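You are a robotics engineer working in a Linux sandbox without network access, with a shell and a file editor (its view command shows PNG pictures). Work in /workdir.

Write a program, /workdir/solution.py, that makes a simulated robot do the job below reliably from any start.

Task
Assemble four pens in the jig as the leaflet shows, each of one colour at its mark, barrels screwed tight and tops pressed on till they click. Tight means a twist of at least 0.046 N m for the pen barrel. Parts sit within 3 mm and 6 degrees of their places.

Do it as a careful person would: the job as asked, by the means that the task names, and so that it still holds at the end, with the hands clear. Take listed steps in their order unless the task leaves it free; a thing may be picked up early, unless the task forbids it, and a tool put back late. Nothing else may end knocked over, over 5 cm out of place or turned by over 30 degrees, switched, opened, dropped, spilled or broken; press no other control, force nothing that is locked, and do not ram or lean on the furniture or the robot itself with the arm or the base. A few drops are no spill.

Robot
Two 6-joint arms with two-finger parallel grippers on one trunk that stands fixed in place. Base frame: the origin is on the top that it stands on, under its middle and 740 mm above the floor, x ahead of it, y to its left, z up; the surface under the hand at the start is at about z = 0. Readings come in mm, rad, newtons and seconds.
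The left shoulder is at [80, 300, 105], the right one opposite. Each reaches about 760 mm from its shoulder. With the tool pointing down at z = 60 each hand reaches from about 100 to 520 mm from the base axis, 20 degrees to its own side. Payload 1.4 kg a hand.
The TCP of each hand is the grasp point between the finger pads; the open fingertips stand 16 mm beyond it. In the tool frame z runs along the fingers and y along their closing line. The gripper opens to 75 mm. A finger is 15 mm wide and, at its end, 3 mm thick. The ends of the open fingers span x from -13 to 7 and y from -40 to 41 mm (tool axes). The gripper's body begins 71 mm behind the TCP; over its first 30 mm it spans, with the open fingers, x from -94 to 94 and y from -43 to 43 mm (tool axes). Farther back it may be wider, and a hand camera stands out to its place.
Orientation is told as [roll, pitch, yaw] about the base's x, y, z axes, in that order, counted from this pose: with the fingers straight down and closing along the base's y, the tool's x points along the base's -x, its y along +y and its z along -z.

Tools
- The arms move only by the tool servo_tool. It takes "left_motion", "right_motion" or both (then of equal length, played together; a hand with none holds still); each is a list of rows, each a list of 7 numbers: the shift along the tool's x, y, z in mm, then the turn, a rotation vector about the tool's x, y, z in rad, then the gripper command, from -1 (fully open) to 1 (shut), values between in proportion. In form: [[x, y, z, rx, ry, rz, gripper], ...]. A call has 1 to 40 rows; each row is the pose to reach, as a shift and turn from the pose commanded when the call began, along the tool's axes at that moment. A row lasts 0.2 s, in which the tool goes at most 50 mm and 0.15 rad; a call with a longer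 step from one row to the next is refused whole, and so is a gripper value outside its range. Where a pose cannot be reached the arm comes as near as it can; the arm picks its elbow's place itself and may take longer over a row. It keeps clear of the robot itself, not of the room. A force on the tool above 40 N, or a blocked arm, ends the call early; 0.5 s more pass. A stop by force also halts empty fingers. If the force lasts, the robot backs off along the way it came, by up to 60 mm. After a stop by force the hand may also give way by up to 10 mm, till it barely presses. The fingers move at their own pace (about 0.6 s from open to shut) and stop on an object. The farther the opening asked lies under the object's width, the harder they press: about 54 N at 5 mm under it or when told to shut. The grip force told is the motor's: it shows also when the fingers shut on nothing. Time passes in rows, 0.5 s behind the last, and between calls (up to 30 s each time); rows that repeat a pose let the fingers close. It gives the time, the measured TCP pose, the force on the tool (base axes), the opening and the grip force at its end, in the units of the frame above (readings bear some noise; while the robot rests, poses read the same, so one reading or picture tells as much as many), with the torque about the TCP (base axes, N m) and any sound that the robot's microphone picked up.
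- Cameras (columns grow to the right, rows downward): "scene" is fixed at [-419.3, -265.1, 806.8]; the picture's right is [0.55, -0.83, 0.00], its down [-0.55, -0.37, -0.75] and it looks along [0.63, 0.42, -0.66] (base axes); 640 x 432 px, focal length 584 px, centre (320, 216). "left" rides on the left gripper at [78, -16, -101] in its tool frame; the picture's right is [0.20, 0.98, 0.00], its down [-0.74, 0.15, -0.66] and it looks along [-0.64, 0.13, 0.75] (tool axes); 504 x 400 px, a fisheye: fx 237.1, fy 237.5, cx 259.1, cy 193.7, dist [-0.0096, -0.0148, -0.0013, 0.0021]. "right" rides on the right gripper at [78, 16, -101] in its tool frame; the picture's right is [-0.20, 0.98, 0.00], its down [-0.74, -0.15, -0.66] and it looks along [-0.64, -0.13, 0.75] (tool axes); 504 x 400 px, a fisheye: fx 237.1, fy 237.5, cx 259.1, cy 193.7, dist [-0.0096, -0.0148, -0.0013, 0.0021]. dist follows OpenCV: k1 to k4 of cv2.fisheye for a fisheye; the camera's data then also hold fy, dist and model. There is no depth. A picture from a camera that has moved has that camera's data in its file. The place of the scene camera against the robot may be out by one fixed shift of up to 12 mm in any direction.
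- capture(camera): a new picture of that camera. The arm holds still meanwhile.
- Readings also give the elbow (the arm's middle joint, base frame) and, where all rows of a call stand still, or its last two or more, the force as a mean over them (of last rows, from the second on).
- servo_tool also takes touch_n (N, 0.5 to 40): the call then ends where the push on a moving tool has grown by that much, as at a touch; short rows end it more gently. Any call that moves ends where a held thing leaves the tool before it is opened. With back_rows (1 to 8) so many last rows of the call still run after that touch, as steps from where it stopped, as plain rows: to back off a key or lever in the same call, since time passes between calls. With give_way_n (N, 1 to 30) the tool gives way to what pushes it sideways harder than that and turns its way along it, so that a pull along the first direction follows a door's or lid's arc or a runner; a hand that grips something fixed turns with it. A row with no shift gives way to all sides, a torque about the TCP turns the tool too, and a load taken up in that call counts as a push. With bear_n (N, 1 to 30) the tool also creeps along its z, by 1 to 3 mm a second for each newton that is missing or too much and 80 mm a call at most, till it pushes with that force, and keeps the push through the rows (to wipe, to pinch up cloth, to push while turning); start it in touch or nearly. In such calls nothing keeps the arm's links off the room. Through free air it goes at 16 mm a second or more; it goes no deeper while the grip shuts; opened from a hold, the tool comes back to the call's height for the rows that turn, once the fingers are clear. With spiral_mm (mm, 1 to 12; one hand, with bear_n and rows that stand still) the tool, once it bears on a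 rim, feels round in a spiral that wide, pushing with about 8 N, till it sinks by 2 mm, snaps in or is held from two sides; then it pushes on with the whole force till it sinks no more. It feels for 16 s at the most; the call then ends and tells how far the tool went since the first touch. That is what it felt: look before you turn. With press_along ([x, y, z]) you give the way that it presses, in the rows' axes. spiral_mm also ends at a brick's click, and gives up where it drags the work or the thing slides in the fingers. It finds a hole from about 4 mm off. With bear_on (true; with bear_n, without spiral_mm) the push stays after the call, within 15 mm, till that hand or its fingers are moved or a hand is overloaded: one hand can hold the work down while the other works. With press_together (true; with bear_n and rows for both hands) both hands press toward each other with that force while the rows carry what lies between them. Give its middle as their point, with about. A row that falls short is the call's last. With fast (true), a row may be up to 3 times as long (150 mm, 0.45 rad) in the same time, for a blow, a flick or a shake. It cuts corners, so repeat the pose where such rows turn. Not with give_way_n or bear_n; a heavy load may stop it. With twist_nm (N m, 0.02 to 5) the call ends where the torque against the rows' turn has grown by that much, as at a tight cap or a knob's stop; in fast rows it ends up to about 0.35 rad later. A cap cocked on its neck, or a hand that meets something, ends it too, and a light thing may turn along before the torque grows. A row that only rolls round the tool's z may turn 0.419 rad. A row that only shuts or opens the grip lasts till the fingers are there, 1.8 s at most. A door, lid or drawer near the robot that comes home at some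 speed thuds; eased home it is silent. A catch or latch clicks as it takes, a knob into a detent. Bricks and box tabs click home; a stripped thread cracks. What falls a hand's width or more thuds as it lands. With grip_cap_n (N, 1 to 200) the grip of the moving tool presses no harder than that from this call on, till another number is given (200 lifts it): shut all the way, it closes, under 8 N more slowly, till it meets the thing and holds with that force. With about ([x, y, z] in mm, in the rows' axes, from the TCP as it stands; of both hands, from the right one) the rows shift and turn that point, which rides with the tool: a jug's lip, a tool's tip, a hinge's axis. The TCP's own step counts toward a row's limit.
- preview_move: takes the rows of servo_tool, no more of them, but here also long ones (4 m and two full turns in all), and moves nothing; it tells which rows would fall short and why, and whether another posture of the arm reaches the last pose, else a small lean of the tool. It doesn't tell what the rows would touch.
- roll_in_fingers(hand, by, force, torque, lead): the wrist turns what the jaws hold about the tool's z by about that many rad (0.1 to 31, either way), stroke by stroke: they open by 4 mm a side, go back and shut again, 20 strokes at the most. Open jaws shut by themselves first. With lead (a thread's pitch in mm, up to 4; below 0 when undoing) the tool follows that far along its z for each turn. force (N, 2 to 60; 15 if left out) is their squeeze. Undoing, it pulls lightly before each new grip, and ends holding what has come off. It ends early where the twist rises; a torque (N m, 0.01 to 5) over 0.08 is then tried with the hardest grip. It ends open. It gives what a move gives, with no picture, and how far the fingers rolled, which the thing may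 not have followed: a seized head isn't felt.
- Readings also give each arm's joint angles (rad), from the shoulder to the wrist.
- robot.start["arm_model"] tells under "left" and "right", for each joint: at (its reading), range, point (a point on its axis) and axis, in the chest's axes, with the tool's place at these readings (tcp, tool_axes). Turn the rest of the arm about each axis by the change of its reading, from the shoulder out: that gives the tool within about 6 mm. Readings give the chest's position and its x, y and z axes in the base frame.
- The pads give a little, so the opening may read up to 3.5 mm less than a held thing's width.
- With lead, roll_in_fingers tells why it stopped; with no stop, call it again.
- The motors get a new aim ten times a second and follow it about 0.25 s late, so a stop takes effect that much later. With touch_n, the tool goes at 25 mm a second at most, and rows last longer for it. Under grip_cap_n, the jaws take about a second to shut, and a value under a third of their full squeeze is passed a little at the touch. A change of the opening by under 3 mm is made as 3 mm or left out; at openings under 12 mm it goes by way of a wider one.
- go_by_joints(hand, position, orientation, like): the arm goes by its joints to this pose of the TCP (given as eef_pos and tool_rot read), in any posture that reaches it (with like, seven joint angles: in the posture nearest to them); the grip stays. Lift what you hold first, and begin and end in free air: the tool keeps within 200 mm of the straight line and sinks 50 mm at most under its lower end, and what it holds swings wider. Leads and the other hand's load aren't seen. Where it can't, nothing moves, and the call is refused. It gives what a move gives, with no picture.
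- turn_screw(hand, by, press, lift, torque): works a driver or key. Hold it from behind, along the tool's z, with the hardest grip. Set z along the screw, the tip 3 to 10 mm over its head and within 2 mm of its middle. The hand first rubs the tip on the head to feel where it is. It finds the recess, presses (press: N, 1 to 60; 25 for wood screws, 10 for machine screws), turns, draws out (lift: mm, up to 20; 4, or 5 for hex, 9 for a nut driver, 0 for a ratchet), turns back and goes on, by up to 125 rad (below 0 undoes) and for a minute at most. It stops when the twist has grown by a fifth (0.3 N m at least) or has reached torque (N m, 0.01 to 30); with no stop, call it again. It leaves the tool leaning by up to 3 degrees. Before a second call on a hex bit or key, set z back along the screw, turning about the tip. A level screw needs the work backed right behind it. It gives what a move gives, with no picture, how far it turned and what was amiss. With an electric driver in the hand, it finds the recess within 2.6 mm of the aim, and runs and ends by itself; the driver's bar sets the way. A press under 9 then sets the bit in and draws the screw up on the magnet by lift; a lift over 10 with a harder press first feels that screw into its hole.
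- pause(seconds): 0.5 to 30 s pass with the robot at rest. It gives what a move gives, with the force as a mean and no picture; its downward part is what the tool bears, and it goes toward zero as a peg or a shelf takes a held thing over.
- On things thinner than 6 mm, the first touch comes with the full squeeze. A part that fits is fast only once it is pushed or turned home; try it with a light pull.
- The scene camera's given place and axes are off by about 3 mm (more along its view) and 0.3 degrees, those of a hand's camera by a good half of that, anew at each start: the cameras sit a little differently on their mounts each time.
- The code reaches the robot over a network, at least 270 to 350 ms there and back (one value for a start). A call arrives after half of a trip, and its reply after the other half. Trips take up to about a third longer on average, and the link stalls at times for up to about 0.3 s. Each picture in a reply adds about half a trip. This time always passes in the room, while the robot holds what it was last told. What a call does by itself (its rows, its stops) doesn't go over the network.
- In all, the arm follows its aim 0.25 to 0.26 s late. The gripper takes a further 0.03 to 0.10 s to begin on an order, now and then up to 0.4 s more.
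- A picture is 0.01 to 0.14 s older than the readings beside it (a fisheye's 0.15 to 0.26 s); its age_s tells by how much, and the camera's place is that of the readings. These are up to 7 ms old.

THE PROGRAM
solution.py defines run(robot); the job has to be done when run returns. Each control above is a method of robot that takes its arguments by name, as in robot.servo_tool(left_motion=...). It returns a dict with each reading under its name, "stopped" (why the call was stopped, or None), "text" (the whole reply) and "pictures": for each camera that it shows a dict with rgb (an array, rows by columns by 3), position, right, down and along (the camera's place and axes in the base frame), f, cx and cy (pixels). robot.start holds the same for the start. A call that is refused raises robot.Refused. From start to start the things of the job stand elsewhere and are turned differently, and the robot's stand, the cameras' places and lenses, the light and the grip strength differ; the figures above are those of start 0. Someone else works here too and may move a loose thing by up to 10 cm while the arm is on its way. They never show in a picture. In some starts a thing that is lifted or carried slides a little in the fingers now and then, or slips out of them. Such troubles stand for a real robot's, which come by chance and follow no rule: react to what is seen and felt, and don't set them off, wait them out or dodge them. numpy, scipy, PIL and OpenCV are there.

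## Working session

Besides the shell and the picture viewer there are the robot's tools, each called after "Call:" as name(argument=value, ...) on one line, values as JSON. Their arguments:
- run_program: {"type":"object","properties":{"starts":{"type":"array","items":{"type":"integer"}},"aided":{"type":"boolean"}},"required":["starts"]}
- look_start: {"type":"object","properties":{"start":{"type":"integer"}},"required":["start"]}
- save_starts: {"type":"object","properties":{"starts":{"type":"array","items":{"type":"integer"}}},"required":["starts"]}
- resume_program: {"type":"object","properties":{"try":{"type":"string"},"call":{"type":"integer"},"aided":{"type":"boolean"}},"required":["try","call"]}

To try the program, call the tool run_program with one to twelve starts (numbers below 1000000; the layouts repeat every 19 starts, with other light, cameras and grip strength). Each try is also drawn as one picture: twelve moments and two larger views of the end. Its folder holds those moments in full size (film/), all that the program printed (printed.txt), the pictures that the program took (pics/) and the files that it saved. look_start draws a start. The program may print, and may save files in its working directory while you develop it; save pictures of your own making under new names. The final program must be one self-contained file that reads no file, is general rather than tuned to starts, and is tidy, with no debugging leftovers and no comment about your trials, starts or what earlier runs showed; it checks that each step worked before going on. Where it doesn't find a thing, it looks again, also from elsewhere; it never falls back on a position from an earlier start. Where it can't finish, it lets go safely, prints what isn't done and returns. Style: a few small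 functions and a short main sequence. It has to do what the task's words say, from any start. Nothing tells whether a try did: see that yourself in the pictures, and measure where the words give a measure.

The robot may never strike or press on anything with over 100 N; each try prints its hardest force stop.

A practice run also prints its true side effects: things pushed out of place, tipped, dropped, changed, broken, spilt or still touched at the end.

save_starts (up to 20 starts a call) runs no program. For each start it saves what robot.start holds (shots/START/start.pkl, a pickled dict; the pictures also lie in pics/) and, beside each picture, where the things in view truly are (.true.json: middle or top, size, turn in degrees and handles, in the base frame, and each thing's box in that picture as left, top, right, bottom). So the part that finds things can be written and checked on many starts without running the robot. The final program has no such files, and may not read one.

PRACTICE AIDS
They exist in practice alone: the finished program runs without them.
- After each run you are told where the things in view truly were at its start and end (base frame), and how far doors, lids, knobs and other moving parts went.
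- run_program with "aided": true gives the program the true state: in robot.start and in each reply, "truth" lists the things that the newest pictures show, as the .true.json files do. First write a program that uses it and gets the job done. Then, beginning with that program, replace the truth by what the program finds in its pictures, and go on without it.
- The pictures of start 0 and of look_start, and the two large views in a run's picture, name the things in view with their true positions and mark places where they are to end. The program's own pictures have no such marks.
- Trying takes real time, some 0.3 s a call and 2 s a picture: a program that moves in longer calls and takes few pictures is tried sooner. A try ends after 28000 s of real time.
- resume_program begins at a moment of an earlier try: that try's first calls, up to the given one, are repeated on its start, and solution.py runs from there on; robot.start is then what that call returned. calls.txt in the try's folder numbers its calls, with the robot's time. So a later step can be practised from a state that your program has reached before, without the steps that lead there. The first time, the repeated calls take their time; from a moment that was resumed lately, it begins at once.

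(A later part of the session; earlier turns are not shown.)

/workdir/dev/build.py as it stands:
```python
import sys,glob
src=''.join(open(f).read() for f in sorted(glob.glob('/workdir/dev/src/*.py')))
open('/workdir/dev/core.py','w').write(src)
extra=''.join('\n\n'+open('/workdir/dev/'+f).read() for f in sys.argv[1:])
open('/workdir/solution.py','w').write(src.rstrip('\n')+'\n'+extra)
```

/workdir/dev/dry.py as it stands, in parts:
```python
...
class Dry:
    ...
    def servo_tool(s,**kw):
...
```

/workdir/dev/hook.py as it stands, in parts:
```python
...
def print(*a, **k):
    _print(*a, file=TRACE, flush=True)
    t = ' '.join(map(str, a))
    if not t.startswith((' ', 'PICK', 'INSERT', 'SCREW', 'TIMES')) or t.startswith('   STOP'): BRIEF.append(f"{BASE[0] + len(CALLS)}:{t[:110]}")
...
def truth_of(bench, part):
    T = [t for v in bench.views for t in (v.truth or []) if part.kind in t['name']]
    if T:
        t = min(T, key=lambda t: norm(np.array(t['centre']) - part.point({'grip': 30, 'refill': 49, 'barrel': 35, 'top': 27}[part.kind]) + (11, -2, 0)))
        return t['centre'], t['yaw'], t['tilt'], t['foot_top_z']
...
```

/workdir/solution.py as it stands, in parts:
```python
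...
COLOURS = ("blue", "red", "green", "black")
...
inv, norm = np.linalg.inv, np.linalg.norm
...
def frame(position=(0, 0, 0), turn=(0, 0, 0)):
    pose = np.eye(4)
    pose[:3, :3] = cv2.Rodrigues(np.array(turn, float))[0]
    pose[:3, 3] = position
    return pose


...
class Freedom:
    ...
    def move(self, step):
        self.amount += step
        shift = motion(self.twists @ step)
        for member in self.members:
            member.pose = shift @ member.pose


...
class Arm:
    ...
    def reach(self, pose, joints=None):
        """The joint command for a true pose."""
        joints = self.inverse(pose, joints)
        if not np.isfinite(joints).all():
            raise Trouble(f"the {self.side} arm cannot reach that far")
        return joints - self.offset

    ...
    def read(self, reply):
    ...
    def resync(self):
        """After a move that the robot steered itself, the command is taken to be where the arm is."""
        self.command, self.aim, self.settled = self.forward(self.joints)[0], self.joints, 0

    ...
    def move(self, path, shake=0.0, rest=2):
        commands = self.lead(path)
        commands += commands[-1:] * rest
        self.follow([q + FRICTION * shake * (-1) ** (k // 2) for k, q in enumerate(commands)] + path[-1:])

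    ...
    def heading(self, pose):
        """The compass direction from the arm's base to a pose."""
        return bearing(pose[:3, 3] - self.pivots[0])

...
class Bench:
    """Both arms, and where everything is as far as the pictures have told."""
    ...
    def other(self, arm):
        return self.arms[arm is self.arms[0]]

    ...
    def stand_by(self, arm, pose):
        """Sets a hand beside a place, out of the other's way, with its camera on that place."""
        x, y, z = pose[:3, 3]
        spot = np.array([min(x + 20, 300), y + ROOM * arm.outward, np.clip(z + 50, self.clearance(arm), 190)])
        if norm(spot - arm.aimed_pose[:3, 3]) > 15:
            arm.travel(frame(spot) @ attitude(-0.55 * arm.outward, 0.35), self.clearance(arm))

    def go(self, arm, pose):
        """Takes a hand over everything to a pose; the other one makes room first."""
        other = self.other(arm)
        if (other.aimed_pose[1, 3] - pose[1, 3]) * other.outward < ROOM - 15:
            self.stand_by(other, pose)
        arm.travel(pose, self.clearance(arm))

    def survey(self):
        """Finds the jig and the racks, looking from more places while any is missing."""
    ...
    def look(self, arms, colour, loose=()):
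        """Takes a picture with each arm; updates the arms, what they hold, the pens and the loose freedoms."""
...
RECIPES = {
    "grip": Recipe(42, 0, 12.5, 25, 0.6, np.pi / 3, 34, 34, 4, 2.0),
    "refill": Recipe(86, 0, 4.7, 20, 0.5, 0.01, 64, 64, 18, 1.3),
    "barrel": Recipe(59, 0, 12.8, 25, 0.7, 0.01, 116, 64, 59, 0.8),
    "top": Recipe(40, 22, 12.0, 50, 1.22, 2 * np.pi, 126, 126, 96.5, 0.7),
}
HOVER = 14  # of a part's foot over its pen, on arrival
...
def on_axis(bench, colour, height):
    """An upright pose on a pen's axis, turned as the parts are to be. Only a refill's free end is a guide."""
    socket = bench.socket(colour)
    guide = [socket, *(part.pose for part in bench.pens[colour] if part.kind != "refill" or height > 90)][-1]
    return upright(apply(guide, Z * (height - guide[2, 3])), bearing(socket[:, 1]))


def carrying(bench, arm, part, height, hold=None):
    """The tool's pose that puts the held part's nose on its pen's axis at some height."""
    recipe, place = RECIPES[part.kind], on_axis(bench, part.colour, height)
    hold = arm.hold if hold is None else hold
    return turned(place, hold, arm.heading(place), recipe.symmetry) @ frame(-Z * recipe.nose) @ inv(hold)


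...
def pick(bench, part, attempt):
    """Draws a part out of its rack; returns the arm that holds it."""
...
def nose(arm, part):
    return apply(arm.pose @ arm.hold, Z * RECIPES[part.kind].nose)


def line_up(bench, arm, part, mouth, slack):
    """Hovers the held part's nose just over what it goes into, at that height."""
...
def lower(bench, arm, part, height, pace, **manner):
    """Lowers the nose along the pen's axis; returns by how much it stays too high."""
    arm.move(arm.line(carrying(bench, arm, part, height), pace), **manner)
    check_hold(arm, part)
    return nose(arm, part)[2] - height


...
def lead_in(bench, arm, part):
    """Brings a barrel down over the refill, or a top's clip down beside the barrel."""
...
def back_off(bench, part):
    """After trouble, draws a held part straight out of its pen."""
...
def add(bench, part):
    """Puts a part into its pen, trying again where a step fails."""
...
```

```bash
cd /workdir/dev && cat > exp_barrel.py <<'E'

def tilted(bench, arm, part, height, offset=(0, 0), low=(0, 0), roll=0):
    """nose at axis + offset; the rim's side toward `low` (vector, rad) is lowest"""
    pose = carrying(bench, arm, part, height) @ arm.hold
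    p = pose[:3, 3]
    turn = np.cross(Z, (*low, 0))
    return frame(p + (*offset, 0)) @ frame(turn=turn) @ frame(turn=Z * roll) @ frame(-p) @ pose @ inv(arm.hold)
def path_of(arm, poses):
    path = [arm.aim]
    for p in poses: path.append(arm.reach(p, path[-1] + arm.offset))
    return path[1:]
def unit(a): return np.array([np.cos(a), np.sin(a)])
def m_A(b, arm, part):
    lower(b, arm, part, 66, 1.5)
    down = (inv(arm.command)[:3, :3] @ (arm.command[:3, :3] @ arm.pose[:3, :3].T @ -Z)).tolist()
    arm.read(arm.robot.servo_tool(**{arm.side + '_motion': [[0, 0, 0, 0, 0, 0, 1]] * 3}, bear_n=8, spiral_mm=3, press_along=down))
    print('  A text', [l for l in arm.reply['text'].splitlines() if 'eef' not in l and len(l) > 60][:4], arm.reply['stopped'], nose(arm, part))
    arm.resync()
def m_B(b, arm, part, tilt=0):
    low = unit(arm.heading(part.pose)) * tilt
    poses = [tilted(b, arm, part, h, low=low * s) for h, s in zip(np.linspace(69, 60, 6), (0.3, 0.6, 1, 1, 1, 1))]
    poses += [tilted(b, arm, part, 60, unit(k * np.pi / 4) * (0.3 + 2.5 * min(k, 60 - k) / 30), low) for k in range(60)]
    poses += [tilted(b, arm, part, 60, low=low * s) for s in (0.7, 0.4, 0)]
    arm.move(path_of(arm, poses))
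def m_C(b, arm, part): m_B(b, arm, part, 0.07)
def m_D(b, arm, part):
    u = unit(arm.heading(part.pose))
    poses = [tilted(b, arm, part, h, 2 * u, 0.08 * u * s) for h, s in zip(np.linspace(69, 60, 8), (0.3, 0.6, 1, 1, 1, 1, 1, 1))]
    arm.move(path_of(arm, poses), rest=0)
    poses = [tilted(b, arm, part, 60, d * u, 0.08 * u) for d in np.linspace(2, -2.5, 14)]
    poses += [tilted(b, arm, part, 60, -2.5 * u * s, 0.08 * u * s) for s in np.linspace(1, 0, 8)]
    arm.move(path_of(arm, poses), shake=0.8)
def m_E(b, arm, part, off=0.0, tilt=0.08, h=60):
    poses = [tilted(b, arm, part, z) for z in np.linspace(69, h, 5)]
    for k in range(33):
        s = min(1, (k + 1) / 3, (32 - k) / 8); u = unit(k * np.pi / 5)
        poses.append(tilted(b, arm, part, h, off * u * s, tilt * u * s))
    arm.move(path_of(arm, poses), rest=1)
def m_G(b, arm, part): m_E(b, arm, part, off=-1.5)
def m_F(b, arm, part):
    poses = [tilted(b, arm, part, z) for z in np.linspace(69, 60, 6)]
    poses += [tilted(b, arm, part, 60, roll=0.35 * np.sin(k * np.pi / 12)) for k in range(25)]
    arm.move(path_of(arm, poses), shake=0.8)
def _run(robot):
    bench = Bench(robot); bench.survey()
    colour = COLOURS[int(abs(robot.start['left_eef_pos'][2]) * 10) % 4]
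    for kind in 'grip', 'refill': add(bench, bench.part(kind, colour))
    part = bench.part('barrel', colour); arm = pick(bench, part, 0); recipe = RECIPES['barrel']
    bench.go(arm, carrying(bench, arm, part, recipe.summit + HOVER))
    bench.stand_by(bench.other(arm), on_axis(bench, colour, recipe.summit))
    bench.look([arm, bench.other(arm)], colour)
    lead_in(bench, arm, part)
    res = {}
    for m in 'BCDEGFBCDEGFBCDEGFAAA':
        print(' METHOD', m)
        try:
            line_up(bench, arm, part, 64, 1.0)
            globals()['m_' + m](bench, arm, part)
            z1 = nose(arm, part)[2]
            lower(bench, arm, part, 56, 1.5)
            bench.look([arm, bench.other(arm)], colour)
            t = truth_of(bench, part); ok = t[3][0] < 61.5
            print(' RESULT', m, ok, z1, t)
            res[m] = res.get(m, '') + '01'[ok]
            lower(bench, arm, part, 73, 3)
        except Trouble as e:
            print(m, e); back_off(bench, part); break
    print(arm.side, colour, res)
E
python3 build.py hook.py exp_barrel.py && python3 -c "import ast;ast.parse(open('/workdir/solution.py').read())"; sed -n '/INSERT.*barrel/,$p' ../runs/015_start2/printed.txt | head; cat ../runs/015_start2/printed.txt | head -30
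```

```text
635:{} | real 2041
```

Call:
run_program(starts=[0,1,2,4,6,12], aided=true)

```text
start 0: the program ran to its end; ended at 780 s after 267 calls; force stops 0; side effects: barrel green is still touched; picture: runs/016_start0/film.png
truly, at the start (base frame, mm): pen grip middle [305.0, 205.0, 33.0], turned -90.0 degrees; ink refill middle [254.0, 264.0, 52.0], turned -90.0 degrees; pen grip middle [205.0, 205.0, 33.0], turned -80.0 degrees; ink refill middle [354.0, 264.0, 52.0], turned -90.0 degrees; pen grip middle [355.0, 205.0, 33.0], turned -70.0 degrees; pen grip middle [255.0, 205.0, 33.0], turned -60.0 degrees; ink refill middle [304.0, 264.0, 52.0], turned -90.0 degrees; pen barrel middle [355.0, -160.0, 38.0], turned -90.0 degrees; pen top middle [205.0, -232.0, 42.0], turned -90.0 degrees; pen barrel middle [255.0, -160.0, 38.0], turned -90.0 degrees; pen top middle [305.0, -232.0, 42.0], turned -90.0 degrees; pen barrel middle [305.0, -160.0, 38.0], turned -90.0 degrees; pen top middle [255.0, -232.0, 42.0], turned -90.0 degrees; pen barrel middle [205.0, -160.0, 38.0], turned -90.0 degrees; pen top middle [355.0, -232.0, 42.0], turned -90.0 degrees; large thumb nut middle [280.0, 430.0, 16.0], turned 90.0 degrees
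truly, at the end (base frame, mm): pen grip middle [305.0, 205.0, 33.0], turned -90.0 degrees; ink refill middle [254.0, 264.0, 52.0], turned -90.0 degrees; pen grip middle [205.0, 205.0, 33.0], turned -80.0 degrees; ink refill middle [354.0, 264.0, 52.0], turned -90.0 degrees; pen grip middle [230.0, -8.0, 34.0], turned -90.0 degrees; pen grip middle [255.0, 205.0, 33.0], turned -60.0 degrees; ink refill middle [304.0, 264.0, 52.0], turned -90.0 degrees; pen barrel middle [355.0, -160.0, 38.0], turned -90.0 degrees; pen top middle [205.0, -232.0, 42.0], turned -90.0 degrees; pen barrel middle [255.0, -160.0, 38.0], turned -90.0 degrees; pen barrel middle [232.0, -6.0, 94.0], turned -95.0 degrees; pen top middle [255.0, -232.0, 42.0], turned -90.0 degrees; pen barrel middle [205.0, -160.0, 38.0], turned -90.0 degrees; large thumb nut middle [220.0, 430.0, 16.0], turned 90.0 degrees; large thumb nut middle [280.0, 430.0, 16.0], turned 90.0 degrees; leaflet middle [544.0, -29.0, 133.0], turned -99.0 degrees
267:right green {'B': '111', 'C': '111', 'D': '111', 'E': '111', 'G': '111', 'F': '111', 'A': '111'} | real 750

start 1: the program ran to its end; ended at 790 s after 265 calls; force stops 0; side effects: barrel green is still touched; picture: runs/016_start1/film.png
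truly, at the start (base frame, mm): pen grip middle [305.0, 205.0, 33.0], turned -90.0 degrees; ink refill middle [254.0, 264.0, 52.0], turned -90.0 degrees; pen grip middle [205.0, 205.0, 33.0], turned -80.0 degrees; ink refill middle [354.0, 264.0, 52.0], turned -90.0 degrees; pen grip middle [355.0, 205.0, 33.0], turned -70.0 degrees; pen grip middle [255.0, 205.0, 33.0], turned -60.0 degrees; ink refill middle [304.0, 264.0, 52.0], turned -90.0 degrees; pen barrel middle [355.0, -160.0, 38.0], turned -90.0 degrees; pen top middle [205.0, -232.0, 42.0], turned -90.0 degrees; pen barrel middle [255.0, -160.0, 38.0], turned -90.0 degrees; pen top middle [305.0, -232.0, 42.0], turned -90.0 degrees; pen barrel middle [305.0, -160.0, 38.0], turned -90.0 degrees; pen top middle [255.0, -232.0, 42.0], turned -90.0 degrees; pen barrel middle [205.0, -160.0, 38.0], turned -90.0 degrees; pen top middle [355.0, -232.0, 42.0], turned -90.0 degrees; large thumb nut middle [280.0, 430.0, 16.0], turned 90.0 degrees
truly, at the end (base frame, mm): pen grip middle [305.0, 205.0, 33.0], turned -90.0 degrees; ink refill middle [254.0, 264.0, 52.0], turned -90.0 degrees; pen grip middle [205.0, 205.0, 33.0], turned -80.0 degrees; ink refill middle [354.0, 264.0, 52.0], turned -90.0 degrees; pen grip middle [230.0, -8.0, 34.0], turned -91.0 degrees; pen grip middle [255.0, 205.0, 33.0], turned -60.0 degrees; ink refill middle [304.0, 264.0, 52.0], turned -90.0 degrees; pen barrel middle [355.0, -160.0, 38.0], turned -90.0 degrees; pen top middle [205.0, -232.0, 42.0], turned -90.0 degrees; pen barrel middle [255.0, -160.0, 38.0], turned -90.0 degrees; pen barrel middle [233.0, -7.0, 94.0], turned -84.0 degrees; pen top middle [255.0, -232.0, 42.0], turned -90.0 degrees; pen barrel middle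 [205.0, -160.0, 38.0], turned -90.0 degrees; pen top middle [355.0, -232.0, 42.0], turned -90.0 degrees; large thumb nut middle [220.0, 430.0, 16.0], turned 90.0 degrees; large thumb nut middle [280.0, 430.0, 16.0], turned 90.0 degrees
265:right green {'B': '111', 'C': '111', 'D': '111', 'E': '111', 'G': '111', 'F': '111', 'A': '111'} | real 776

start 2: the program ran to its end; ended at 806 s after 270 calls; force stops 0; side effects: barrel red is still touched; picture: runs/016_start2/film.png
truly, at the start (base frame, mm): pen grip middle [355.0, 155.0, 33.0], turned -90.0 degrees; ink refill middle [304.0, 214.0, 52.0], turned -90.0 degrees; pen grip middle [255.0, 155.0, 33.0], turned -80.0 degrees; ink refill middle [404.0, 214.0, 52.0], turned -90.0 degrees; pen grip middle [405.0, 155.0, 33.0], turned -70.0 degrees; ink refill middle [254.0, 214.0, 52.0], turned -90.0 degrees; pen grip middle [305.0, 155.0, 33.0], turned -60.0 degrees; ink refill middle [354.0, 214.0, 52.0], turned -90.0 degrees; pen barrel middle [405.0, -210.0, 38.0], turned -90.0 degrees; pen top middle [255.0, -282.0, 42.0], turned -90.0 degrees; pen barrel middle [305.0, -210.0, 38.0], turned -90.0 degrees; pen top middle [355.0, -282.0, 42.0], turned -90.0 degrees; pen barrel middle [355.0, -210.0, 38.0], turned -90.0 degrees; pen top middle [305.0, -282.0, 42.0], turned -90.0 degrees; pen barrel middle [255.0, -210.0, 38.0], turned -90.0 degrees; pen top middle [405.0, -282.0, 42.0], turned -90.0 degrees
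truly, at the end (base frame, mm): pen grip middle [355.0, 155.0, 33.0], turned -90.0 degrees; ink refill middle [304.0, 214.0, 52.0], turned -90.0 degrees; pen grip middle [280.0, -2.0, 34.0], turned -90.0 degrees; pen grip middle [405.0, 155.0, 33.0], turned -70.0 degrees; ink refill middle [254.0, 214.0, 52.0], turned -90.0 degrees; pen grip middle [305.0, 155.0, 33.0], turned -60.0 degrees; ink refill middle [354.0, 214.0, 52.0], turned -90.0 degrees; pen barrel middle [405.0, -210.0, 38.0], turned -90.0 degrees; pen top middle [255.0, -282.0, 42.0], turned -90.0 degrees; pen barrel middle [282.0, 1.0, 94.0], turned -95.0 degrees; pen top middle [305.0, -282.0, 42.0], turned -90.0 degrees; pen barrel middle [255.0, -210.0, 38.0], turned -90.0 degrees; large thumb nut middle [270.0, 380.0, 16.0], turned 90.0 degrees; large thumb nut middle [330.0, 380.0, 16.0], turned 90.0 degrees; leaflet middle [587.0, -91.0, 133.0], turned -100.0 degrees; clamp bar middle [460.0, 600.0, 22.0], turned -90.0 degrees
270:right red {'B': '111', 'C': '110', 'D': '110', 'E': '111', 'G': '111', 'F': '111', 'A': '111'} | real 811

start 4: the program ran to its end; ended at 809 s after 273 calls; force stops 0; side effects: barrel red is still touched; picture: runs/016_start4/film.png
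truly, at the start (base frame, mm): pen grip middle [355.0, 155.0, 33.0], turned -90.0 degrees; ink refill middle [304.0, 214.0, 52.0], turned -90.0 degrees; pen grip middle [255.0, 155.0, 33.0], turned -80.0 degrees; ink refill middle [404.0, 214.0, 52.0], turned -90.0 degrees; pen grip middle [405.0, 155.0, 33.0], turned -70.0 degrees; ink refill middle [254.0, 214.0, 52.0], turned -90.0 degrees; pen grip middle [305.0, 155.0, 33.0], turned -60.0 degrees; ink refill middle [354.0, 214.0, 52.0], turned -90.0 degrees; pen barrel middle [405.0, -210.0, 38.0], turned -90.0 degrees; pen top middle [255.0, -282.0, 42.0], turned -90.0 degrees; pen barrel middle [305.0, -210.0, 38.0], turned -90.0 degrees; pen top middle [355.0, -282.0, 42.0], turned -90.0 degrees; pen barrel middle [355.0, -210.0, 38.0], turned -90.0 degrees; pen top middle [305.0, -282.0, 42.0], turned -90.0 degrees; pen barrel middle [255.0, -210.0, 38.0], turned -90.0 degrees; pen top middle [405.0, -282.0, 42.0], turned -90.0 degrees
truly, at the end (base frame, mm): pen grip middle [355.0, 155.0, 33.0], turned -90.0 degrees; ink refill middle [304.0, 214.0, 52.0], turned -90.0 degrees; pen grip middle [280.0, -2.0, 34.0], turned -90.0 degrees; pen grip middle [405.0, 155.0, 33.0], turned -70.0 degrees; ink refill middle [254.0, 214.0, 52.0], turned -90.0 degrees; pen grip middle [305.0, 155.0, 33.0], turned -60.0 degrees; ink refill middle [354.0, 214.0, 52.0], turned -90.0 degrees; pen barrel middle [405.0, -210.0, 38.0], turned -90.0 degrees; pen top middle [255.0, -282.0, 42.0], turned -90.0 degrees; pen barrel middle [282.0, 0.0, 94.0], turned -96.0 degrees; pen barrel middle [355.0, -210.0, 38.0], turned -90.0 degrees; pen top middle [305.0, -282.0, 42.0], turned -90.0 degrees; pen barrel middle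 [255.0, -210.0, 38.0], turned -90.0 degrees; large thumb nut middle [330.0, 380.0, 16.0], turned 90.0 degrees; large thumb nut middle [270.0, 380.0, 16.0], turned 90.0 degrees; leaflet middle [574.0, -142.0, 133.0], turned -82.0 degrees
273:right red {'B': '110', 'C': '111', 'D': '111', 'E': '111', 'G': '111', 'F': '111', 'A': '111'} | real 755

start 6: the program ran to its end; ended at 829 s after 276 calls; force stops 0; side effects: barrel blue is still touched; picture: runs/016_start6/film.png
truly, at the start (base frame, mm): pen grip middle [355.0, 305.0, 33.0], turned -90.0 degrees; ink refill middle [304.0, 364.0, 52.0], turned -90.0 degrees; pen grip middle [255.0, 305.0, 33.0], turned -80.0 degrees; ink refill middle [404.0, 364.0, 52.0], turned -90.0 degrees; pen grip middle [405.0, 305.0, 33.0], turned -70.0 degrees; ink refill middle [254.0, 364.0, 52.0], turned -90.0 degrees; pen grip middle [305.0, 305.0, 33.0], turned -60.0 degrees; ink refill middle [354.0, 364.0, 52.0], turned -90.0 degrees; pen barrel middle [405.0, -60.0, 38.0], turned -90.0 degrees; pen top middle [255.0, -132.0, 42.0], turned -90.0 degrees; pen barrel middle [305.0, -60.0, 38.0], turned -90.0 degrees; pen top middle [355.0, -132.0, 42.0], turned -90.0 degrees; pen barrel middle [355.0, -60.0, 38.0], turned -90.0 degrees; pen top middle [305.0, -132.0, 42.0], turned -90.0 degrees; pen barrel middle [255.0, -60.0, 38.0], turned -90.0 degrees; pen top middle [405.0, -132.0, 42.0], turned -90.0 degrees
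truly, at the end (base frame, mm): pen grip middle [280.0, 204.0, 34.0], turned -30.0 degrees; pen grip middle [255.0, 305.0, 33.0], turned -80.0 degrees; ink refill middle [404.0, 364.0, 52.0], turned -90.0 degrees; pen grip middle [405.0, 305.0, 33.0], turned -70.0 degrees; ink refill middle [254.0, 364.0, 52.0], turned -90.0 degrees; pen grip middle [305.0, 305.0, 33.0], turned -60.0 degrees; ink refill middle [354.0, 364.0, 52.0], turned -90.0 degrees; pen barrel middle [278.0, 205.0, 94.0], turned -74.0 degrees; pen top middle [255.0, -132.0, 42.0], turned -90.0 degrees; pen barrel middle [305.0, -60.0, 38.0], turned -90.0 degrees; pen top middle [355.0, -132.0, 42.0], turned -90.0 degrees; pen barrel middle [355.0, -60.0, 38.0], turned -90.0 degrees; pen top middle [305.0, -132.0, 42.0], turned -90.0 degrees; pen barrel middle [255.0, -60.0, 38.0], turned -90.0 degrees; pen top middle [405.0, -132.0, 42.0], turned -90.0 degrees; leaflet middle [598.0, 157.0, 133.0], turned -94.0 degrees
276:left blue {'B': '111', 'C': '111', 'D': '111', 'E': '111', 'G': '111', 'F': '111', 'A': '111'} | real 820

start 12: the program ran to its end; ended at 817 s after 268 calls; force stops 0; side effects: barrel red is still touched; picture: runs/016_start12/film.png
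truly, at the start (base frame, mm): pen grip middle [355.0, 205.0, 33.0], turned -90.0 degrees; ink refill middle [304.0, 264.0, 52.0], turned -90.0 degrees; pen grip middle [255.0, 205.0, 33.0], turned -80.0 degrees; ink refill middle [404.0, 264.0, 52.0], turned -90.0 degrees; pen grip middle [405.0, 205.0, 33.0], turned -70.0 degrees; ink refill middle [254.0, 264.0, 52.0], turned -90.0 degrees; pen grip middle [305.0, 205.0, 33.0], turned -60.0 degrees; ink refill middle [354.0, 264.0, 52.0], turned -90.0 degrees; pen barrel middle [405.0, -160.0, 38.0], turned -90.0 degrees; pen top middle [255.0, -232.0, 42.0], turned -90.0 degrees; pen barrel middle [305.0, -160.0, 38.0], turned -90.0 degrees; pen top middle [355.0, -232.0, 42.0], turned -90.0 degrees; pen barrel middle [355.0, -160.0, 38.0], turned -90.0 degrees; pen top middle [305.0, -232.0, 42.0], turned -90.0 degrees; pen barrel middle [255.0, -160.0, 38.0], turned -90.0 degrees; pen top middle [405.0, -232.0, 42.0], turned -90.0 degrees
truly, at the end (base frame, mm): pen grip middle [355.0, 205.0, 33.0], turned -90.0 degrees; ink refill middle [304.0, 264.0, 52.0], turned -90.0 degrees; pen grip middle [280.0, 48.0, 34.0], turned -90.0 degrees; pen grip middle [405.0, 205.0, 33.0], turned -70.0 degrees; ink refill middle [254.0, 264.0, 52.0], turned -90.0 degrees; pen grip middle [305.0, 205.0, 33.0], turned -60.0 degrees; ink refill middle [354.0, 264.0, 52.0], turned -90.0 degrees; pen barrel middle [405.0, -160.0, 38.0], turned -90.0 degrees; pen top middle [255.0, -232.0, 42.0], turned -90.0 degrees; pen barrel middle [282.0, 50.0, 94.0], turned -90.0 degrees; pen top middle [355.0, -232.0, 42.0], turned -90.0 degrees; pen barrel middle [355.0, -160.0, 38.0], turned -90.0 degrees; pen top middle [305.0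, -232.0, 42.0], turned -90.0 degrees; pen barrel middle [255.0, -160.0, 38.0], turned -90.0 degrees; large thumb nut middle [270.0, 430.0, 16.0], turned 90.0 degrees; large thumb nut middle [330.0, 430.0, 16.0], turned 90.0 degrees
268:right red {'B': '111', 'C': '111', 'D': '111', 'E': '111', 'G': '111', 'F': '111', 'A': '111'} | real 783
```

```bash
cd /workdir && sed -n '/METHOD/,$p' runs/016_start2/trace.txt | grep -v settle | cut -c1-250 | head -70; grep -h "A text" runs/016*/trace.txt | cut -c1-500 | head -5
```

```text
 METHOD B
  look 15 call 89 sup 130/1253 miss [0.45 0.37 2.3 ] lean [0.   0.01] hold [-0.72 -0.08 -1.54] [-0.29  0.  ] pen [ 0.52 -0.06] foot 66.3 TRUE ([281.0, -1.0, 101.0], -78.0, 1, [66.0, 136.0])
  lower 56 left 3.1 off [-0.71  0.07] F [0.6, 0.5, 1.9] w 12.6
  look 16 call 94 sup 127/1223 miss [-0.1  -0.09 -4.62] lean [-0.   -0.01] hold [-0.64 -0.06 -1.53] [-0.28  0.  ] pen [0.33 0.07] foot 59.4 TRUE ([280.0, -2.0, 94.0], -78.0, 0, [59.0, 129.0])
 RESULT B True 60.40921095822877 ([280.0, -2.0, 94.0], -78.0, 0, [59.0, 129.0])
  lower 73 left 2.3 off [0.01 0.09] F [-1.1, -1.3, -1.7] w 12.6
 METHOD C
  look 17 call 98 sup 126/1243 miss [-0.15  0.48  6.46] lean [0. 0.] hold [-0.75 -0.09 -1.54] [-0.29 -0.  ] pen [ 0.19 -0.69] foot 70.5 TRUE ([280.0, -2.0, 105.0], -78.0, 0, [70.0, 140.0])
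  lower 56 left 3.3 off [-0.29  0.5 ] F [-0.1, -0.6, 0.7] w 12.6
  look 18 call 103 sup 126/1230 miss [-0.15 -0.03 -4.53] lean [-0.01 -0.01] hold [-0.57 -0.03 -1.63] [-0.28  0.  ] pen [ 0.41 -0.26] foot 59.5 TRUE ([280.0, -2.0, 94.0], -78.0, 0, [59.0, 129.0])
 RESULT C True 59.33731332748566 ([280.0, -2.0, 94.0], -78.0, 0, [59.0, 129.0])
  lower 73 left 1.5 off [-0.08 -0.  ] F [-2.4, -2.3, -1.5] w 12.6
 METHOD D
  look 19 call 107 sup 127/1251 miss [-0.21  0.26  6.03] lean [0. 0.] hold [-0.59 -0.02 -1.82] [-0.28  0.  ] pen [ 0.31 -0.17] foot 70.0 TRUE ([280.0, -1.0, 105.0], -78.0, 0, [70.0, 140.0])
  lower 56 left 3.5 off [-0.61 -0.14] F [-0.2, -0.7, -0.6] w 12.6
  look 20 call 112 sup 126/1228 miss [-0.08 -0.11 -4.36] lean [-0.01 -0.01] hold [-0.41  0.   -1.84] [-0.28  0.  ] pen [ 0.32 -0.08] foot 59.6 TRUE ([280.0, -2.0, 94.0], -78.0, 0, [59.0, 129.0])
 RESULT D True 59.77024812596983 ([280.0, -2.0, 94.0], -78.0, 0, [59.0, 129.0])
  lower 73 left 1.7 off [ 0.46 -0.44] F [-2.3, -2.4, -1.6] w 12.6
 METHOD E
  look 21 call 116 sup 125/1244 miss [-0.06  0.3   6.48] lean [0. 0.] hold [-0.5   0.01 -1.66] [-0.28  0.  ] pen [ 0.1  -0.22] foot 70.5 TRUE ([280.0, -1.0, 105.0], -78.0, 0, [70.0, 140.0])
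  lower 56 left 3.0 off [-0.32  0.21] F [-0.3, -2.4, 1.1] w 12.6
  look 22 call 120 sup 127/1225 miss [-0.02 -0.01 -4.49] lean [-0.01 -0.01] hold [-0.52  0.   -1.68] [-0.28  0.  ] pen [ 0.12 -0.11] foot 59.5 TRUE ([280.0, -2.0, 94.0], -78.0, 0, [59.0, 129.0])
 RESULT E True 59.273428578295984 ([280.0, -2.0, 94.0], -78.0, 0, [59.0, 129.0])
  lower 73 left 1.5 off [0.22 0.44] F [-2.3, -2.2, -2.4] w 12.6
 METHOD G
  look 23 call 125 sup 130/1252 miss [-0.18  0.28  5.7 ] lean [0.   0.01] hold [-0.61  0.04 -1.66] [-0.28  0.  ] pen [ 0.58 -0.23] foot 69.7 TRUE ([280.0, -1.0, 105.0], -78.0, 1, [69.0, 140.0])
  lower 56 left 2.9 off [-0.88  0.61] F [1.9, 2.1, 3.4] w 12.6
  look 24 call 129 sup 128/1223 miss [ 0.07 -0.01 -4.51] lean [-0.   -0.01] hold [-0.5   0.01 -1.68] [-0.28  0.  ] pen [ 0.28 -0.09] foot 59.5 TRUE ([280.0, -2.0, 94.0], -78.0, 0, [59.0, 129.0])
 RESULT G True 59.22577763874935 ([280.0, -2.0, 94.0], -78.0, 0, [59.0, 129.0])
  lower 73 left 1.3 off [0.28 0.67] F [-1.5, -3.1, -2.6] w 12.6
 METHOD F
  look 25 call 133 sup 130/1243 miss [-0.11  0.27  4.19] lean [0.   0.01] hold [-0.69  0.03 -1.63] [-0.29  0.  ] pen [ 0.19 -0.34] foot 68.2 TRUE ([280.0, -1.0, 103.0], -78.0, 1, [68.0, 138.0])
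  lower 56 left 3.1 off [-0.85 -0.1 ] F [-0.6, -0.5, 0.6] w 12.6
  look 26 call 137 sup 125/1226 miss [-0.29 -0.09 -4.4 ] lean [-0.01 -0.01] hold [-0.59 -0.01 -1.75] [-0.27  0.  ] pen [ 0.56 -0.3 ] foot 59.6 TRUE ([280.0, -2.0, 94.0], -85.0, 0, [59.0, 129.0])
 RESULT F True 59.63923382015918 ([280.0, -2.0, 94.0], -85.0, 0, [59.0, 129.0])
  lower 73 left 1.9 off [0.13 0.34] F [0.1, -0.9, -0.5] w 12.6
 METHOD B
  look 27 call 141 sup 129/1255 miss [-0.11  0.24  5.25] lean [0.   0.01] hold [-0.7   0.03 -1.87] [-0.28  0.  ] pen [ 0.45 -0.4 ] foot 69.3 TRUE ([280.0, -1.0, 104.0], -84.0, 1, [69.0, 139.0])
  lower 56 left 3.4 off [-0.56 -0.11] F [0.6, 1.7, 3.1] w 12.6
  look 28 call 146 sup 125/1223 miss [-0.18  0.02 -4.52] lean [-0.   -0.01] hold [-0.68 -0.02 -1.69] [-0.28  0.  ] pen [ 0.54 -0.22] foot 59.5 TRUE ([280.0, -2.0, 94.0], -84.0, 0, [59.0, 129.0])
 RESULT B True 60.579781694370936 ([280.0, -2.0, 94.0], -84.0, 0, [59.0, 129.0])
  lower 73 left 0.7 off [-0.97  0.53] F [-1.8, -3.1, -2.2] w 12.6
 METHOD C
  look 29 call 150 sup 127/1255 miss [-0.17  0.06  5.28] lean [-0.  0.] hold [-0.72  0.01 -1.74] [-0.28  0.  ] pen [ 0.33 -0.17] foot 69.3 TRUE ([280.0, -2.0, 104.0], -84.0, 0, [69.0, 139.0])
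  lower 56 left 3.1 off [-1.08  0.4 ] F [-1.9, -2.2, 0.5] w 12.6
  look 30 call 155 sup 126/1218 miss [ 0.01 -0.04 -4.44] lean [-0.   -0.01] hold [-0.63  0.02 -1.77] [-0.27  0.  ] pen [ 0.27 -0.42] foot 59.6 TRUE ([280.0, -2.0, 94.0], -84.0, 0, [59.0, 129.0])
 RESULT C True 59.388521892237236 ([280.0, -2.0, 94.0], -84.0, 0, [59.0, 129.0])
  lower 73 left 1.4 off [-0.37 -0.05] F [-1.7, -1.8, -2.1] w 12.6
 METHOD D
  look 31 call 159 sup 126/1243 miss [-0.12  0.3   6.73] lean [-0.  0.] hold [-0.61 -0.   -1.92] [-0.28  0.  ] pen [ 0.19 -0.05] foot 70.7 TRUE ([280.0, -1.0, 106.0], -84.0, 0, [70.0, 141.0])
  lower 56 left 3.6 off [-0.16 -0.11] F [-0.3, 0.2, 1.7] w 12.6
  look 32 call 164 sup 125/1220 miss [-0.2   0.12 -4.25] lean [-0.01 -0.01] hold [-0.51 -0.02 -1.89] [-0.27  0.  ] pen [ 0.5  -0.21] foot 59.7 TRUE ([280.0, -2.0, 94.0], -84.0, 0, [59.0, 129.0])
 RESULT D True 59.848504086187816 ([280.0, -2.0, 94.0], -84.0, 0, [59.0, 129.0])
  lower 73 left 1.5 off [-0.79  0.25] F [-0.9, -2.0, -2.1] w 12.6
 METHOD E
  look 33 call 168 sup 129/1249 miss [-0.01  0.32  4.83] lean [0.   0.01] hold [-0.6   0.02 -1.85] [-0.28  0.  ] pen [ 0.11 -0.4 ] foot 68.8 TRUE ([280.0, -1.0, 104.0], -84.0, 1, [69.0, 139.0])
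  lower 56 left 2.9 off [-0.62  0.7 ] F [0.8, 0.0, 1.1] w 12.6
  look 34 call 172 sup 126/1214 miss [ 0.07  0.04 -4.38] lean [-0.   -0.01] hold [-0.49  0.01 -1.92] [-0.27  0.  ] pen [ 0.28 -0.05] foot 59.6 TRUE ([280.0, -2.0, 94.0], -84.0, 0, [59.0, 129.0])
 RESULT E True 61.04393089113891 ([280.0, -2.0, 94.0], -84.0, 0, [59.0, 129.0])
  lower 73 left 0.8 off [-0.39  0.29] F [0.0, -1.5, -1.3] w 12.6
 METHOD G
  look 35 call 176 sup 128/1243 miss [0.05 0.37 5.07] lean [-0.    0.01] hold [-0.57  0.03 -1.92] [-0.28  0.  ] pen [-0.06 -0.38] foot 69.1 TRUE ([280.0, -1.0, 104.0], -84.0, 1, [69.0, 139.0])
  lower 56 left 3.2 off [0.15 0.11] F [0.3, 1.8, 3.4] w 12.6
  look 36 call 180 sup 125/1211 miss [ 0.1   0.12 -4.44] lean [-0. -0.] hold [-0.54  0.03 -1.84] [-0.27  0.  ] pen [ 0.21 -0.11] foot 59.6 TRUE ([280.0, -2.0, 94.0], -84.0, 0, [59.0, 129.0])
 RESULT G True 61.19566390303629 ([280.0, -2.0, 94.0], -84.0, 0, [59.0, 129.0])
  lower 73 left 1.9 off [ 0.26 -0.33] F [0.1, -0.1, 0.1] w 12.6
 METHOD F
  look 37 call 184 sup 127/1236 miss [0.05 0.34 5.17] lean [0.01 0.  ] hold [-0.62  0.04 -1.8 ] [-0.28  0.  ] pen [ 0.15 -0.52] foot 69.2 TRUE ([280.0, -2.0, 104.0], -84.0, 1, [69.0, 139.0])
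  lower 56 left 3.0 off [-0.15 -0.25] F [0.7, 2.3, 1.8] w 12.6
  look 38 call 188 sup 126/1216 miss [-0.01  0.1  -4.4 ] lean [-0.01 -0.  ] hold [-0.51  0.02 -1.75] [-0.27  0.  ] pen [ 0.3  -0.22] foot 59.6 TRUE ([280.0, -2.0, 94.0], -85.0, 0, [59.0, 129.0])
  A text ['left_joint angles: [0.44, -0.326, 0.0, 1.932, 1.239, 1.518, -0.08]', 'right_joint angles: [1.014, 0.072, 0.0, 1.766, 0.942, 1.534, -0.04]', "right joints allow a turn about the tool's z of: [2.094, -2.094]", 'chest axes: [[1.0, 0.0, 0.0001], [0.0, 1.0, 0.0], [-0.0001, 0.0, 1.0]]'] None [246.71  -6.96  58.36]
  A text ['left_joint angles: [0.44, -0.326, 0.0, 1.932, 1.237, 1.518, -0.08]', 'right_joint angles: [1.019, 0.065, 0.0, 1.777, 0.93, 1.548, -0.024]', "right joints allow a turn about the tool's z of: [2.094, -2.094]", 'chest axes: [[1.0, 0.0, 0.0001], [0.0, 1.0, 0.0], [-0.0001, 0.0, 1.0]]'] None [243.13 -10.3   59.25]
  A text ['left_joint angles: [0.44, -0.326, 0.0, 1.932, 1.237, 1.518, -0.08]', 'right_joint angles: [1.026, 0.056, 0.0, 1.789, 0.908, 1.559, -0.021]', "right joints allow a turn about the tool's z of: [2.094, -2.094]", 'chest axes: [[1.0, 0.0, 0.0001], [0.0, 1.0, 0.0], [-0.0001, 0.0, 1.0]]'] None [243.96  -8.26  59.49]
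  A text ['left_joint angles: [0.45, -0.347, 0.0, 1.937, 1.218, 1.525, -0.087]', 'right_joint angles: [1.063, 0.192, 0.0, 1.593, 1.08, 1.588, -0.087]', "right joints allow a turn about the tool's z of: [2.269, -1.92]", 'chest axes: [[1.0, 0.0, 0.0001], [0.0, 1.0, 0.0], [-0.0001, 0.0, 1.0]]'] None [236.88  -4.83  57.74]
  A text ['left_joint angles: [0.45, -0.347, 0.0, 1.937, 1.218, 1.525, -0.087]', 'right_joint angles: [1.063, 0.18, 0.0, 1.611, 1.061, 1.587, -0.091]', "right joints allow a turn about the tool's z of: [2.269, -1.92]", 'chest axes: [[1.0, 0.0, 0.0001], [0.0, 1.0, 0.0], [-0.0001, 0.0, 1.0]]'] None [236.09  -6.21  58.36]
```

```bash
cd /workdir && sed -n '/PICK.*top/,$p' runs/015_start10/trace.txt | cut -c1-230 | grep -v "truth" | head -90
```

```text
PICK blue top call 444 robot None real 1328
  plan [('left', 30, -69)]
  look 80 call 450 sup 23/148 miss [13.17 -3.38 29.56] foot 15.0 lean [0. 0.] off [ -1. -11.  30. -65.  -9.  31.] TRUE ([155.0, -232.0, 42.0], -90.0, 0, [15.0, 69.0])
    settle [ 0.85 -0.29  4.57] [ -3.26  -3.02 -11.7   10.55  -5.98  -0.59]
  look 81 call 452 sup 20/138 miss [ 1.84 -1.43  2.4 ] foot 15.0 lean [0. 0.] off [ -1. -11.  36. -69.  -4.  31.] TRUE ([155.0, -232.0, 42.0], -90.0, 0, [15.0, 69.0])
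    settle [0.03 0.3  2.88] [ 0.13 -3.98 -3.93  6.01  0.87 -0.16]
  look 82 call 454 sup 20/138 miss [ 1.26 -1.2   2.34] foot 15.0 lean [0. 0.] off [ -3. -11.  37. -70.  -5.  28.] TRUE ([155.0, -232.0, 42.0], -90.0, 0, [15.0, 69.0])
    settle [-0.54 -2.32  5.13] [  1.36   0.02 -17.32   8.19  -0.88   1.34]
  look 83 call 456 sup 23/144 miss [4.38 2.47 3.57] foot 15.0 lean [0. 0.] off [ -2. -12.  38. -71.  -6.  28.] TRUE ([155.0, -232.0, 42.0], -90.0, 0, [15.0, 69.0])
    settle [ 0.07 -1.04 -0.06] [-0.21  2.28 -2.84 -1.95 -0.97  1.68]
  look 84 call 458 sup 21/140 miss [ 0.94 -0.27 -0.71] foot 15.0 lean [-0.  0.] off [ -2. -11.  37. -70.  -6.  29.] TRUE ([155.0, -232.0, 42.0], -90.0, 0, [15.0, 69.0])
    grip (0, 50) 11.8 53.3
INSERT blue top call 460 robot 1410.6 real 1360
  look 85 call 468 sup 14/1356 miss [-5.    1.56 43.34] lean [0.   0.01] hold [ 1.13 -0.11 -0.34] [-0.51 -0.  ] pen [0.   0.73] foot 147.3 TRUE ([175.0, 103.0, 175.0], -89.0, 1, [148.0, 202.0])
    settle [ 0.17  0.56 -0.91] [2.89 1.27 1.54 0.77 7.29 1.56]
    settle [ 0.8   0.05 -1.1 ] [-0.32  5.27 -0.02 -0.68  4.12  1.97]
    settle [-0.24 -1.14 -1.08] [ 4.51  5.59  0.26 -2.63  1.56  2.02]
    settle [ 0.79 -0.34 -0.86] [ 0.46  1.79  2.52 -4.76  3.19 -0.16]
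    settle [-1.21  0.66 -1.21] [ 2.76 -3.21  5.76 -0.07  0.5   0.58]
  look 86 call 476 sup 15/1365 miss [-0.11  0.5   5.34] lean [-0.  0.] hold [ 1.06 -0.17 -0.19] [-0.5 -0. ] pen [-0.54  1.33] foot 109.3 TRUE ([180.0, 103.0, 137.0], -89.0, 1, [110.0, 164.0])
  lower 118.5 left 1.4 off [-0.83  0.91] F [-0.6, 2.7, 0.4] w 11.8
  lower 114.5 left 4.9 off [ 2.22 -1.91] F [-2.5, 2.6, 0.2] w 11.8
    press 14 [0.4, -0.2, 12.0] [-0.  5.  1. 11.  9. -3.] 
   TEXT 480 ['heard: snap']
    press 22 [1.2, -1.7, 18.9] [-0. 14.  6. 20. 16. -6.] heard: snap
    press 0 [-1.9, 2.2, -2.9] [-1. -0.  2.  5. -4.  2.] heard: snap
    grip (36,) 35.8 0.0
PICK black top call 483 robot 1488.0 real 1449
  plan [('right', 10, 69), ('left', 40, -69)]
  look 87 call 487 sup 20/407 miss [ 9.51 -2.97 36.49] foot 15.0 lean [-0.  0.] off [ 14.  15. -19. -18.  44.   0.] TRUE ([305.0, -232.0, 42.0], -90.0, 0, [15.0, 69.0])
    settle [-0.09  0.84 -0.02] [-0.17  2.59 -2.7   2.11 -4.98  1.25]
  look 88 call 489 sup 18/373 miss [ 0.8  -0.8   0.01] foot 15.0 lean [-0.  0.] off [ 17.  17. -22. -14.  46.   1.] TRUE ([305.0, -232.0, 42.0], -90.0, 0, [15.0, 69.0])
    grip (0, 50) 11.8 53.0
INSERT black top call 491 robot 1511.9 real 1469
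  look 89 call 498 sup 20/1255 miss [ 5.12 -4.18 31.63] lean [-0.    0.02] hold [ 0.82 -0.01  0.75] [-0.18  0.01] pen [-0.18 -0.1 ] foot 135.6 TRUE ([185.0, -69.0, 163.0], -91.0, 1, [136.0, 191.0])
    settle [ 0.86  0.39 -0.18] [-0.91  3.86 -3.14  0.55  1.77 -0.61]
    settle [-0.14  0.81  0.95] [ 2.13 -0.39 -3.42  0.28 -0.31 -2.43]
    settle [ 0.07 -0.53  0.14] [-1.42 -2.08  1.49  0.04 -0.63 -1.07]
  look 90 call 504 sup 15/1195 miss [ 0.57 -1.27  6.14] lean [0. 0.] hold [0.61 0.05 0.33] [-0.19  0.01] pen [-0.19  0.2 ] foot 110.1 TRUE ([181.0, -66.0, 138.0], -91.0, 1, [111.0, 165.0])
    settle [ 0.75 -0.25  0.57] [-2.99 -0.42 -1.86  0.94 -0.21 -0.41]
    settle [-0.56  0.1   0.85] [ 2.55  3.24 -6.59  7.2   0.08 -2.96]
  look 91 call 508 sup 16/1207 miss [-0.35 -1.5   6.59] lean [0.   0.01] hold [0.58 0.09 0.4 ] [-0.19  0.01] pen [0.17 1.33] foot 110.6 TRUE ([180.0, -65.0, 138.0], -91.0, 1, [111.0, 165.0])
    settle [ 0.44  0.56 -0.67] [-0.12  1.59  1.12 -3.52  0.66  0.58]
    settle [-0.36  1.11 -0.16] [ 3.98  1.95 -1.26 -1.81  2.    2.67]
    settle [-0.16  0.28  0.43] [ 0.77  0.31 -2.    1.12 -0.52 -0.53]
  look 92 call 513 sup 15/1205 miss [-0.38 -1.06  6.28] lean [0.   0.01] hold [0.62 0.09 0.35] [-0.19  0.01] pen [0.37 2.56] foot 110.2 TRUE ([180.0, -63.0, 138.0], -92.0, 1, [111.0, 165.0])
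    settle [ 0.5  -0.82 -0.09] [-2.76  0.97 -0.61  2.74  0.3  -1.02]
    settle [-0.8  -0.59 -0.91] [ 0.63 -0.87  4.46 -0.35 -1.44  0.33]
    settle [-0.71 -0.06  0.32] [ 2.79 -0.65 -0.66  1.97  1.65  2.56]
  look 93 call 518 sup 16/1211 miss [-1.34 -0.88  6.36] lean [-0.  0.] hold [0.67 0.11 0.46] [-0.2   0.01] pen [0.88 3.62] foot 110.3 TRUE ([180.0, -62.0, 138.0], -92.0, 1, [111.0, 165.0])
    settle [ 0.04 -0.23  0.45] [-0.32  0.17 -1.97  2.41  0.99  2.53]
  look 94 call 521 sup 16/1222 miss [-0.82 -0.41  6.67] lean [0.   0.01] hold [0.72 0.15 0.32] [-0.21  0.01] pen [1.54 3.77] foot 110.6 TRUE ([181.0, -61.0, 138.0], -92.0, 1, [111.0, 165.0])
    settle [ 0.92 -0.83  0.44] [-3.89  1.51 -3.29  4.36  0.52 -1.47]
    settle [ 0.21 -0.5   0.14] [-0.97  1.22 -1.82  3.26  0.33 -2.53]
  look 95 call 525 sup 14/1233 miss [-0.79 -0.71  6.16] lean [0.01 0.02] hold [0.77 0.19 0.25] [-0.22  0.01] pen [2.24 4.1 ] foot 110.1 TRUE ([182.0, -61.0, 138.0], -92.0, 1, [111.0, 165.0])
black top: the hand does not come to rest over its pen
  lower 162 left -0.9 off [0.6  0.64] F [-0.4, -0.7, -1.4] w 11.8
INSERT black top call 529 robot 1628.8 real 1601
  look 97 call 533 sup 19/1260 miss [-0.67 -0.08 33.73] lean [0.   0.01] hold [0.9  0.15 0.15] [-0.22  0.01] pen [2.3  3.86] foot 137.7 TRUE ([182.0, -60.0, 165.0], -92.0, 2, [138.0, 192.0])
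    settle [ 0.46  0.46 -0.89] [-1.37 -0.72  4.42 -6.19 -1.39 -0.92]
    settle [-0.   -0.63 -0.22] [-1.33  0.81 -0.02  2.5  -0.58 -1.03]
  look 98 call 538 sup 14/1224 miss [ 0.56 -1.23  5.54] lean [0.   0.01] hold [0.73 0.16 0.23] [-0.23  0.01] pen [2.32 4.14] foot 109.5 TRUE ([183.0, -61.0, 137.0], -93.0, 2, [110.0, 164.0])
    settle [-0.59 -0.91  0.38] [ 0.79  0.4  -2.11  6.33  1.12  0.96]
    settle [-0.59 -0.7   0.99] [ 1.78  1.28 -5.39  8.58  2.1   0.96]
    settle [-0.49 -1.03 -1.41] [ 0.08 -2.55  7.95 -2.81  0.9   1.3 ]
    settle [-0.69 -1.34 -0.21] [-1.29 -5.01  5.64  0.11 -1.03  2.93]
  look 99 call 544 sup 15/1221 miss [-1.38 -1.22  5.46] lean [0.01 0.01] hold [0.64 0.18 0.28] [-0.24  0.01] pen [2.37 4.51] foot 109.4 TRUE ([181.0, -61.0, 137.0], -93.0, 2, [110.0, 164.0])
    settle [ 0.18 -1.25 -1.16] [-1.17  2.37  1.99  2.99  1.8  -3.4 ]
    settle [-0.72 -0.81  0.35] [ 1.42 -0.92 -0.69  4.7   1.23  1.21]
    settle [-0.72 -0.6   0.16] [ 2.44 -0.4  -0.42  3.87  2.01  0.26]
    settle [ 0.28 -1.45 -0.23] [-1.72 -1.67  2.34  2.25  2.96  0.12]
  look 100 call 550 sup 14/1221 miss [ 0.31 -1.84  5.98] lean [0.   0.01] hold [0.67 0.18 0.25] [-0.24  0.01] pen [2.17 5.02] foot 109.9 TRUE ([183.0, -61.0, 137.0], -94.0, 3, [110.0, 165.0])
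    settle [-0.57 -1.29  0.33] [ 1.05 -1.42 -0.22  5.63  2.4  -0.23]
    settle [ 0.94 -1.45  0.11] [-5.44 -0.72  0.07  3.18 -0.41 -2.63]
    settle [-0.48 -1.28 -0.87] [2.16 0.48 2.62 3.31 5.47 2.76]
    settle [-0.17 -1.01 -1.11] [-1.38  1.75  2.42  2.28 -0.39 -0.75]
  look 101 call 556 sup 10/1204 miss [ 1.13 -2.05  4.63] lean [0.   0.01] hold [0.64 0.15 0.34] [-0.25  0.01] pen [2.36 5.79] foot 108.5 TRUE ([184.0, -60.0, 136.0], -94.0, 3, [109.0, 164.0])
    settle [ 0.08 -1.54  0.38] [-1.93 -0.38 -1.47  6.62  1.25 -1.96]
    settle [-0.63 -1.09  0.02] [ 3.56 -0.96  0.56  4.48  5.54 -0.45]
    settle [-0.23 -1.23 -0.75] [-0.63  4.03 -1.38  6.92  1.66  1.1 ]
    settle [ 0.28 -1.04  0.36] [-2.13  3.53 -5.2   8.49  0.71 -1.25]
  look 102 call 562 sup 14/1225 miss [-0.08 -2.06  6.38] lean [0.01 0.02] hold [0.68 0.19 0.34] [-0.26  0.01] pen [1.86 6.76] foot 110.2 TRUE ([182.0, -59.0, 138.0], -94.0, 3, [110.0, 165.0])
    settle [-0.83 -1.71  0.13] [ 2.3   2.01 -3.13 10.92  4.42  0.18]
    settle [-0.62 -2.54 -0.84] [-0.33 -6.27  8.87  1.38  3.24 -1.22]
    settle [-1.13 -1.72 -0.28] [ 1.84 -0.51  0.99  7.35  2.76  2.7 ]
    settle [-0.82 -1.33  0.29] [-1.    0.55 -2.17  8.46 -2.6  -2.02]
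  look 103 call 568 sup 13/1226 miss [ 0.22 -2.31  6.1 ] lean [0.01 0.02] hold [0.54 0.2  0.4 ] [-0.27  0.01] pen [1.89 7.38] foot 109.9 TRUE ([183.0, -59.0, 138.0], -95.0, 4, [110.0, 165.0])
black top: the hand does not come to rest over its pen
  lower 162 left 1.7 off [3.54 6.68] F [-0.3, -2.3, -3.0] w 11.8
INSERT black top call 572 robot 1784.2 real 1862
```

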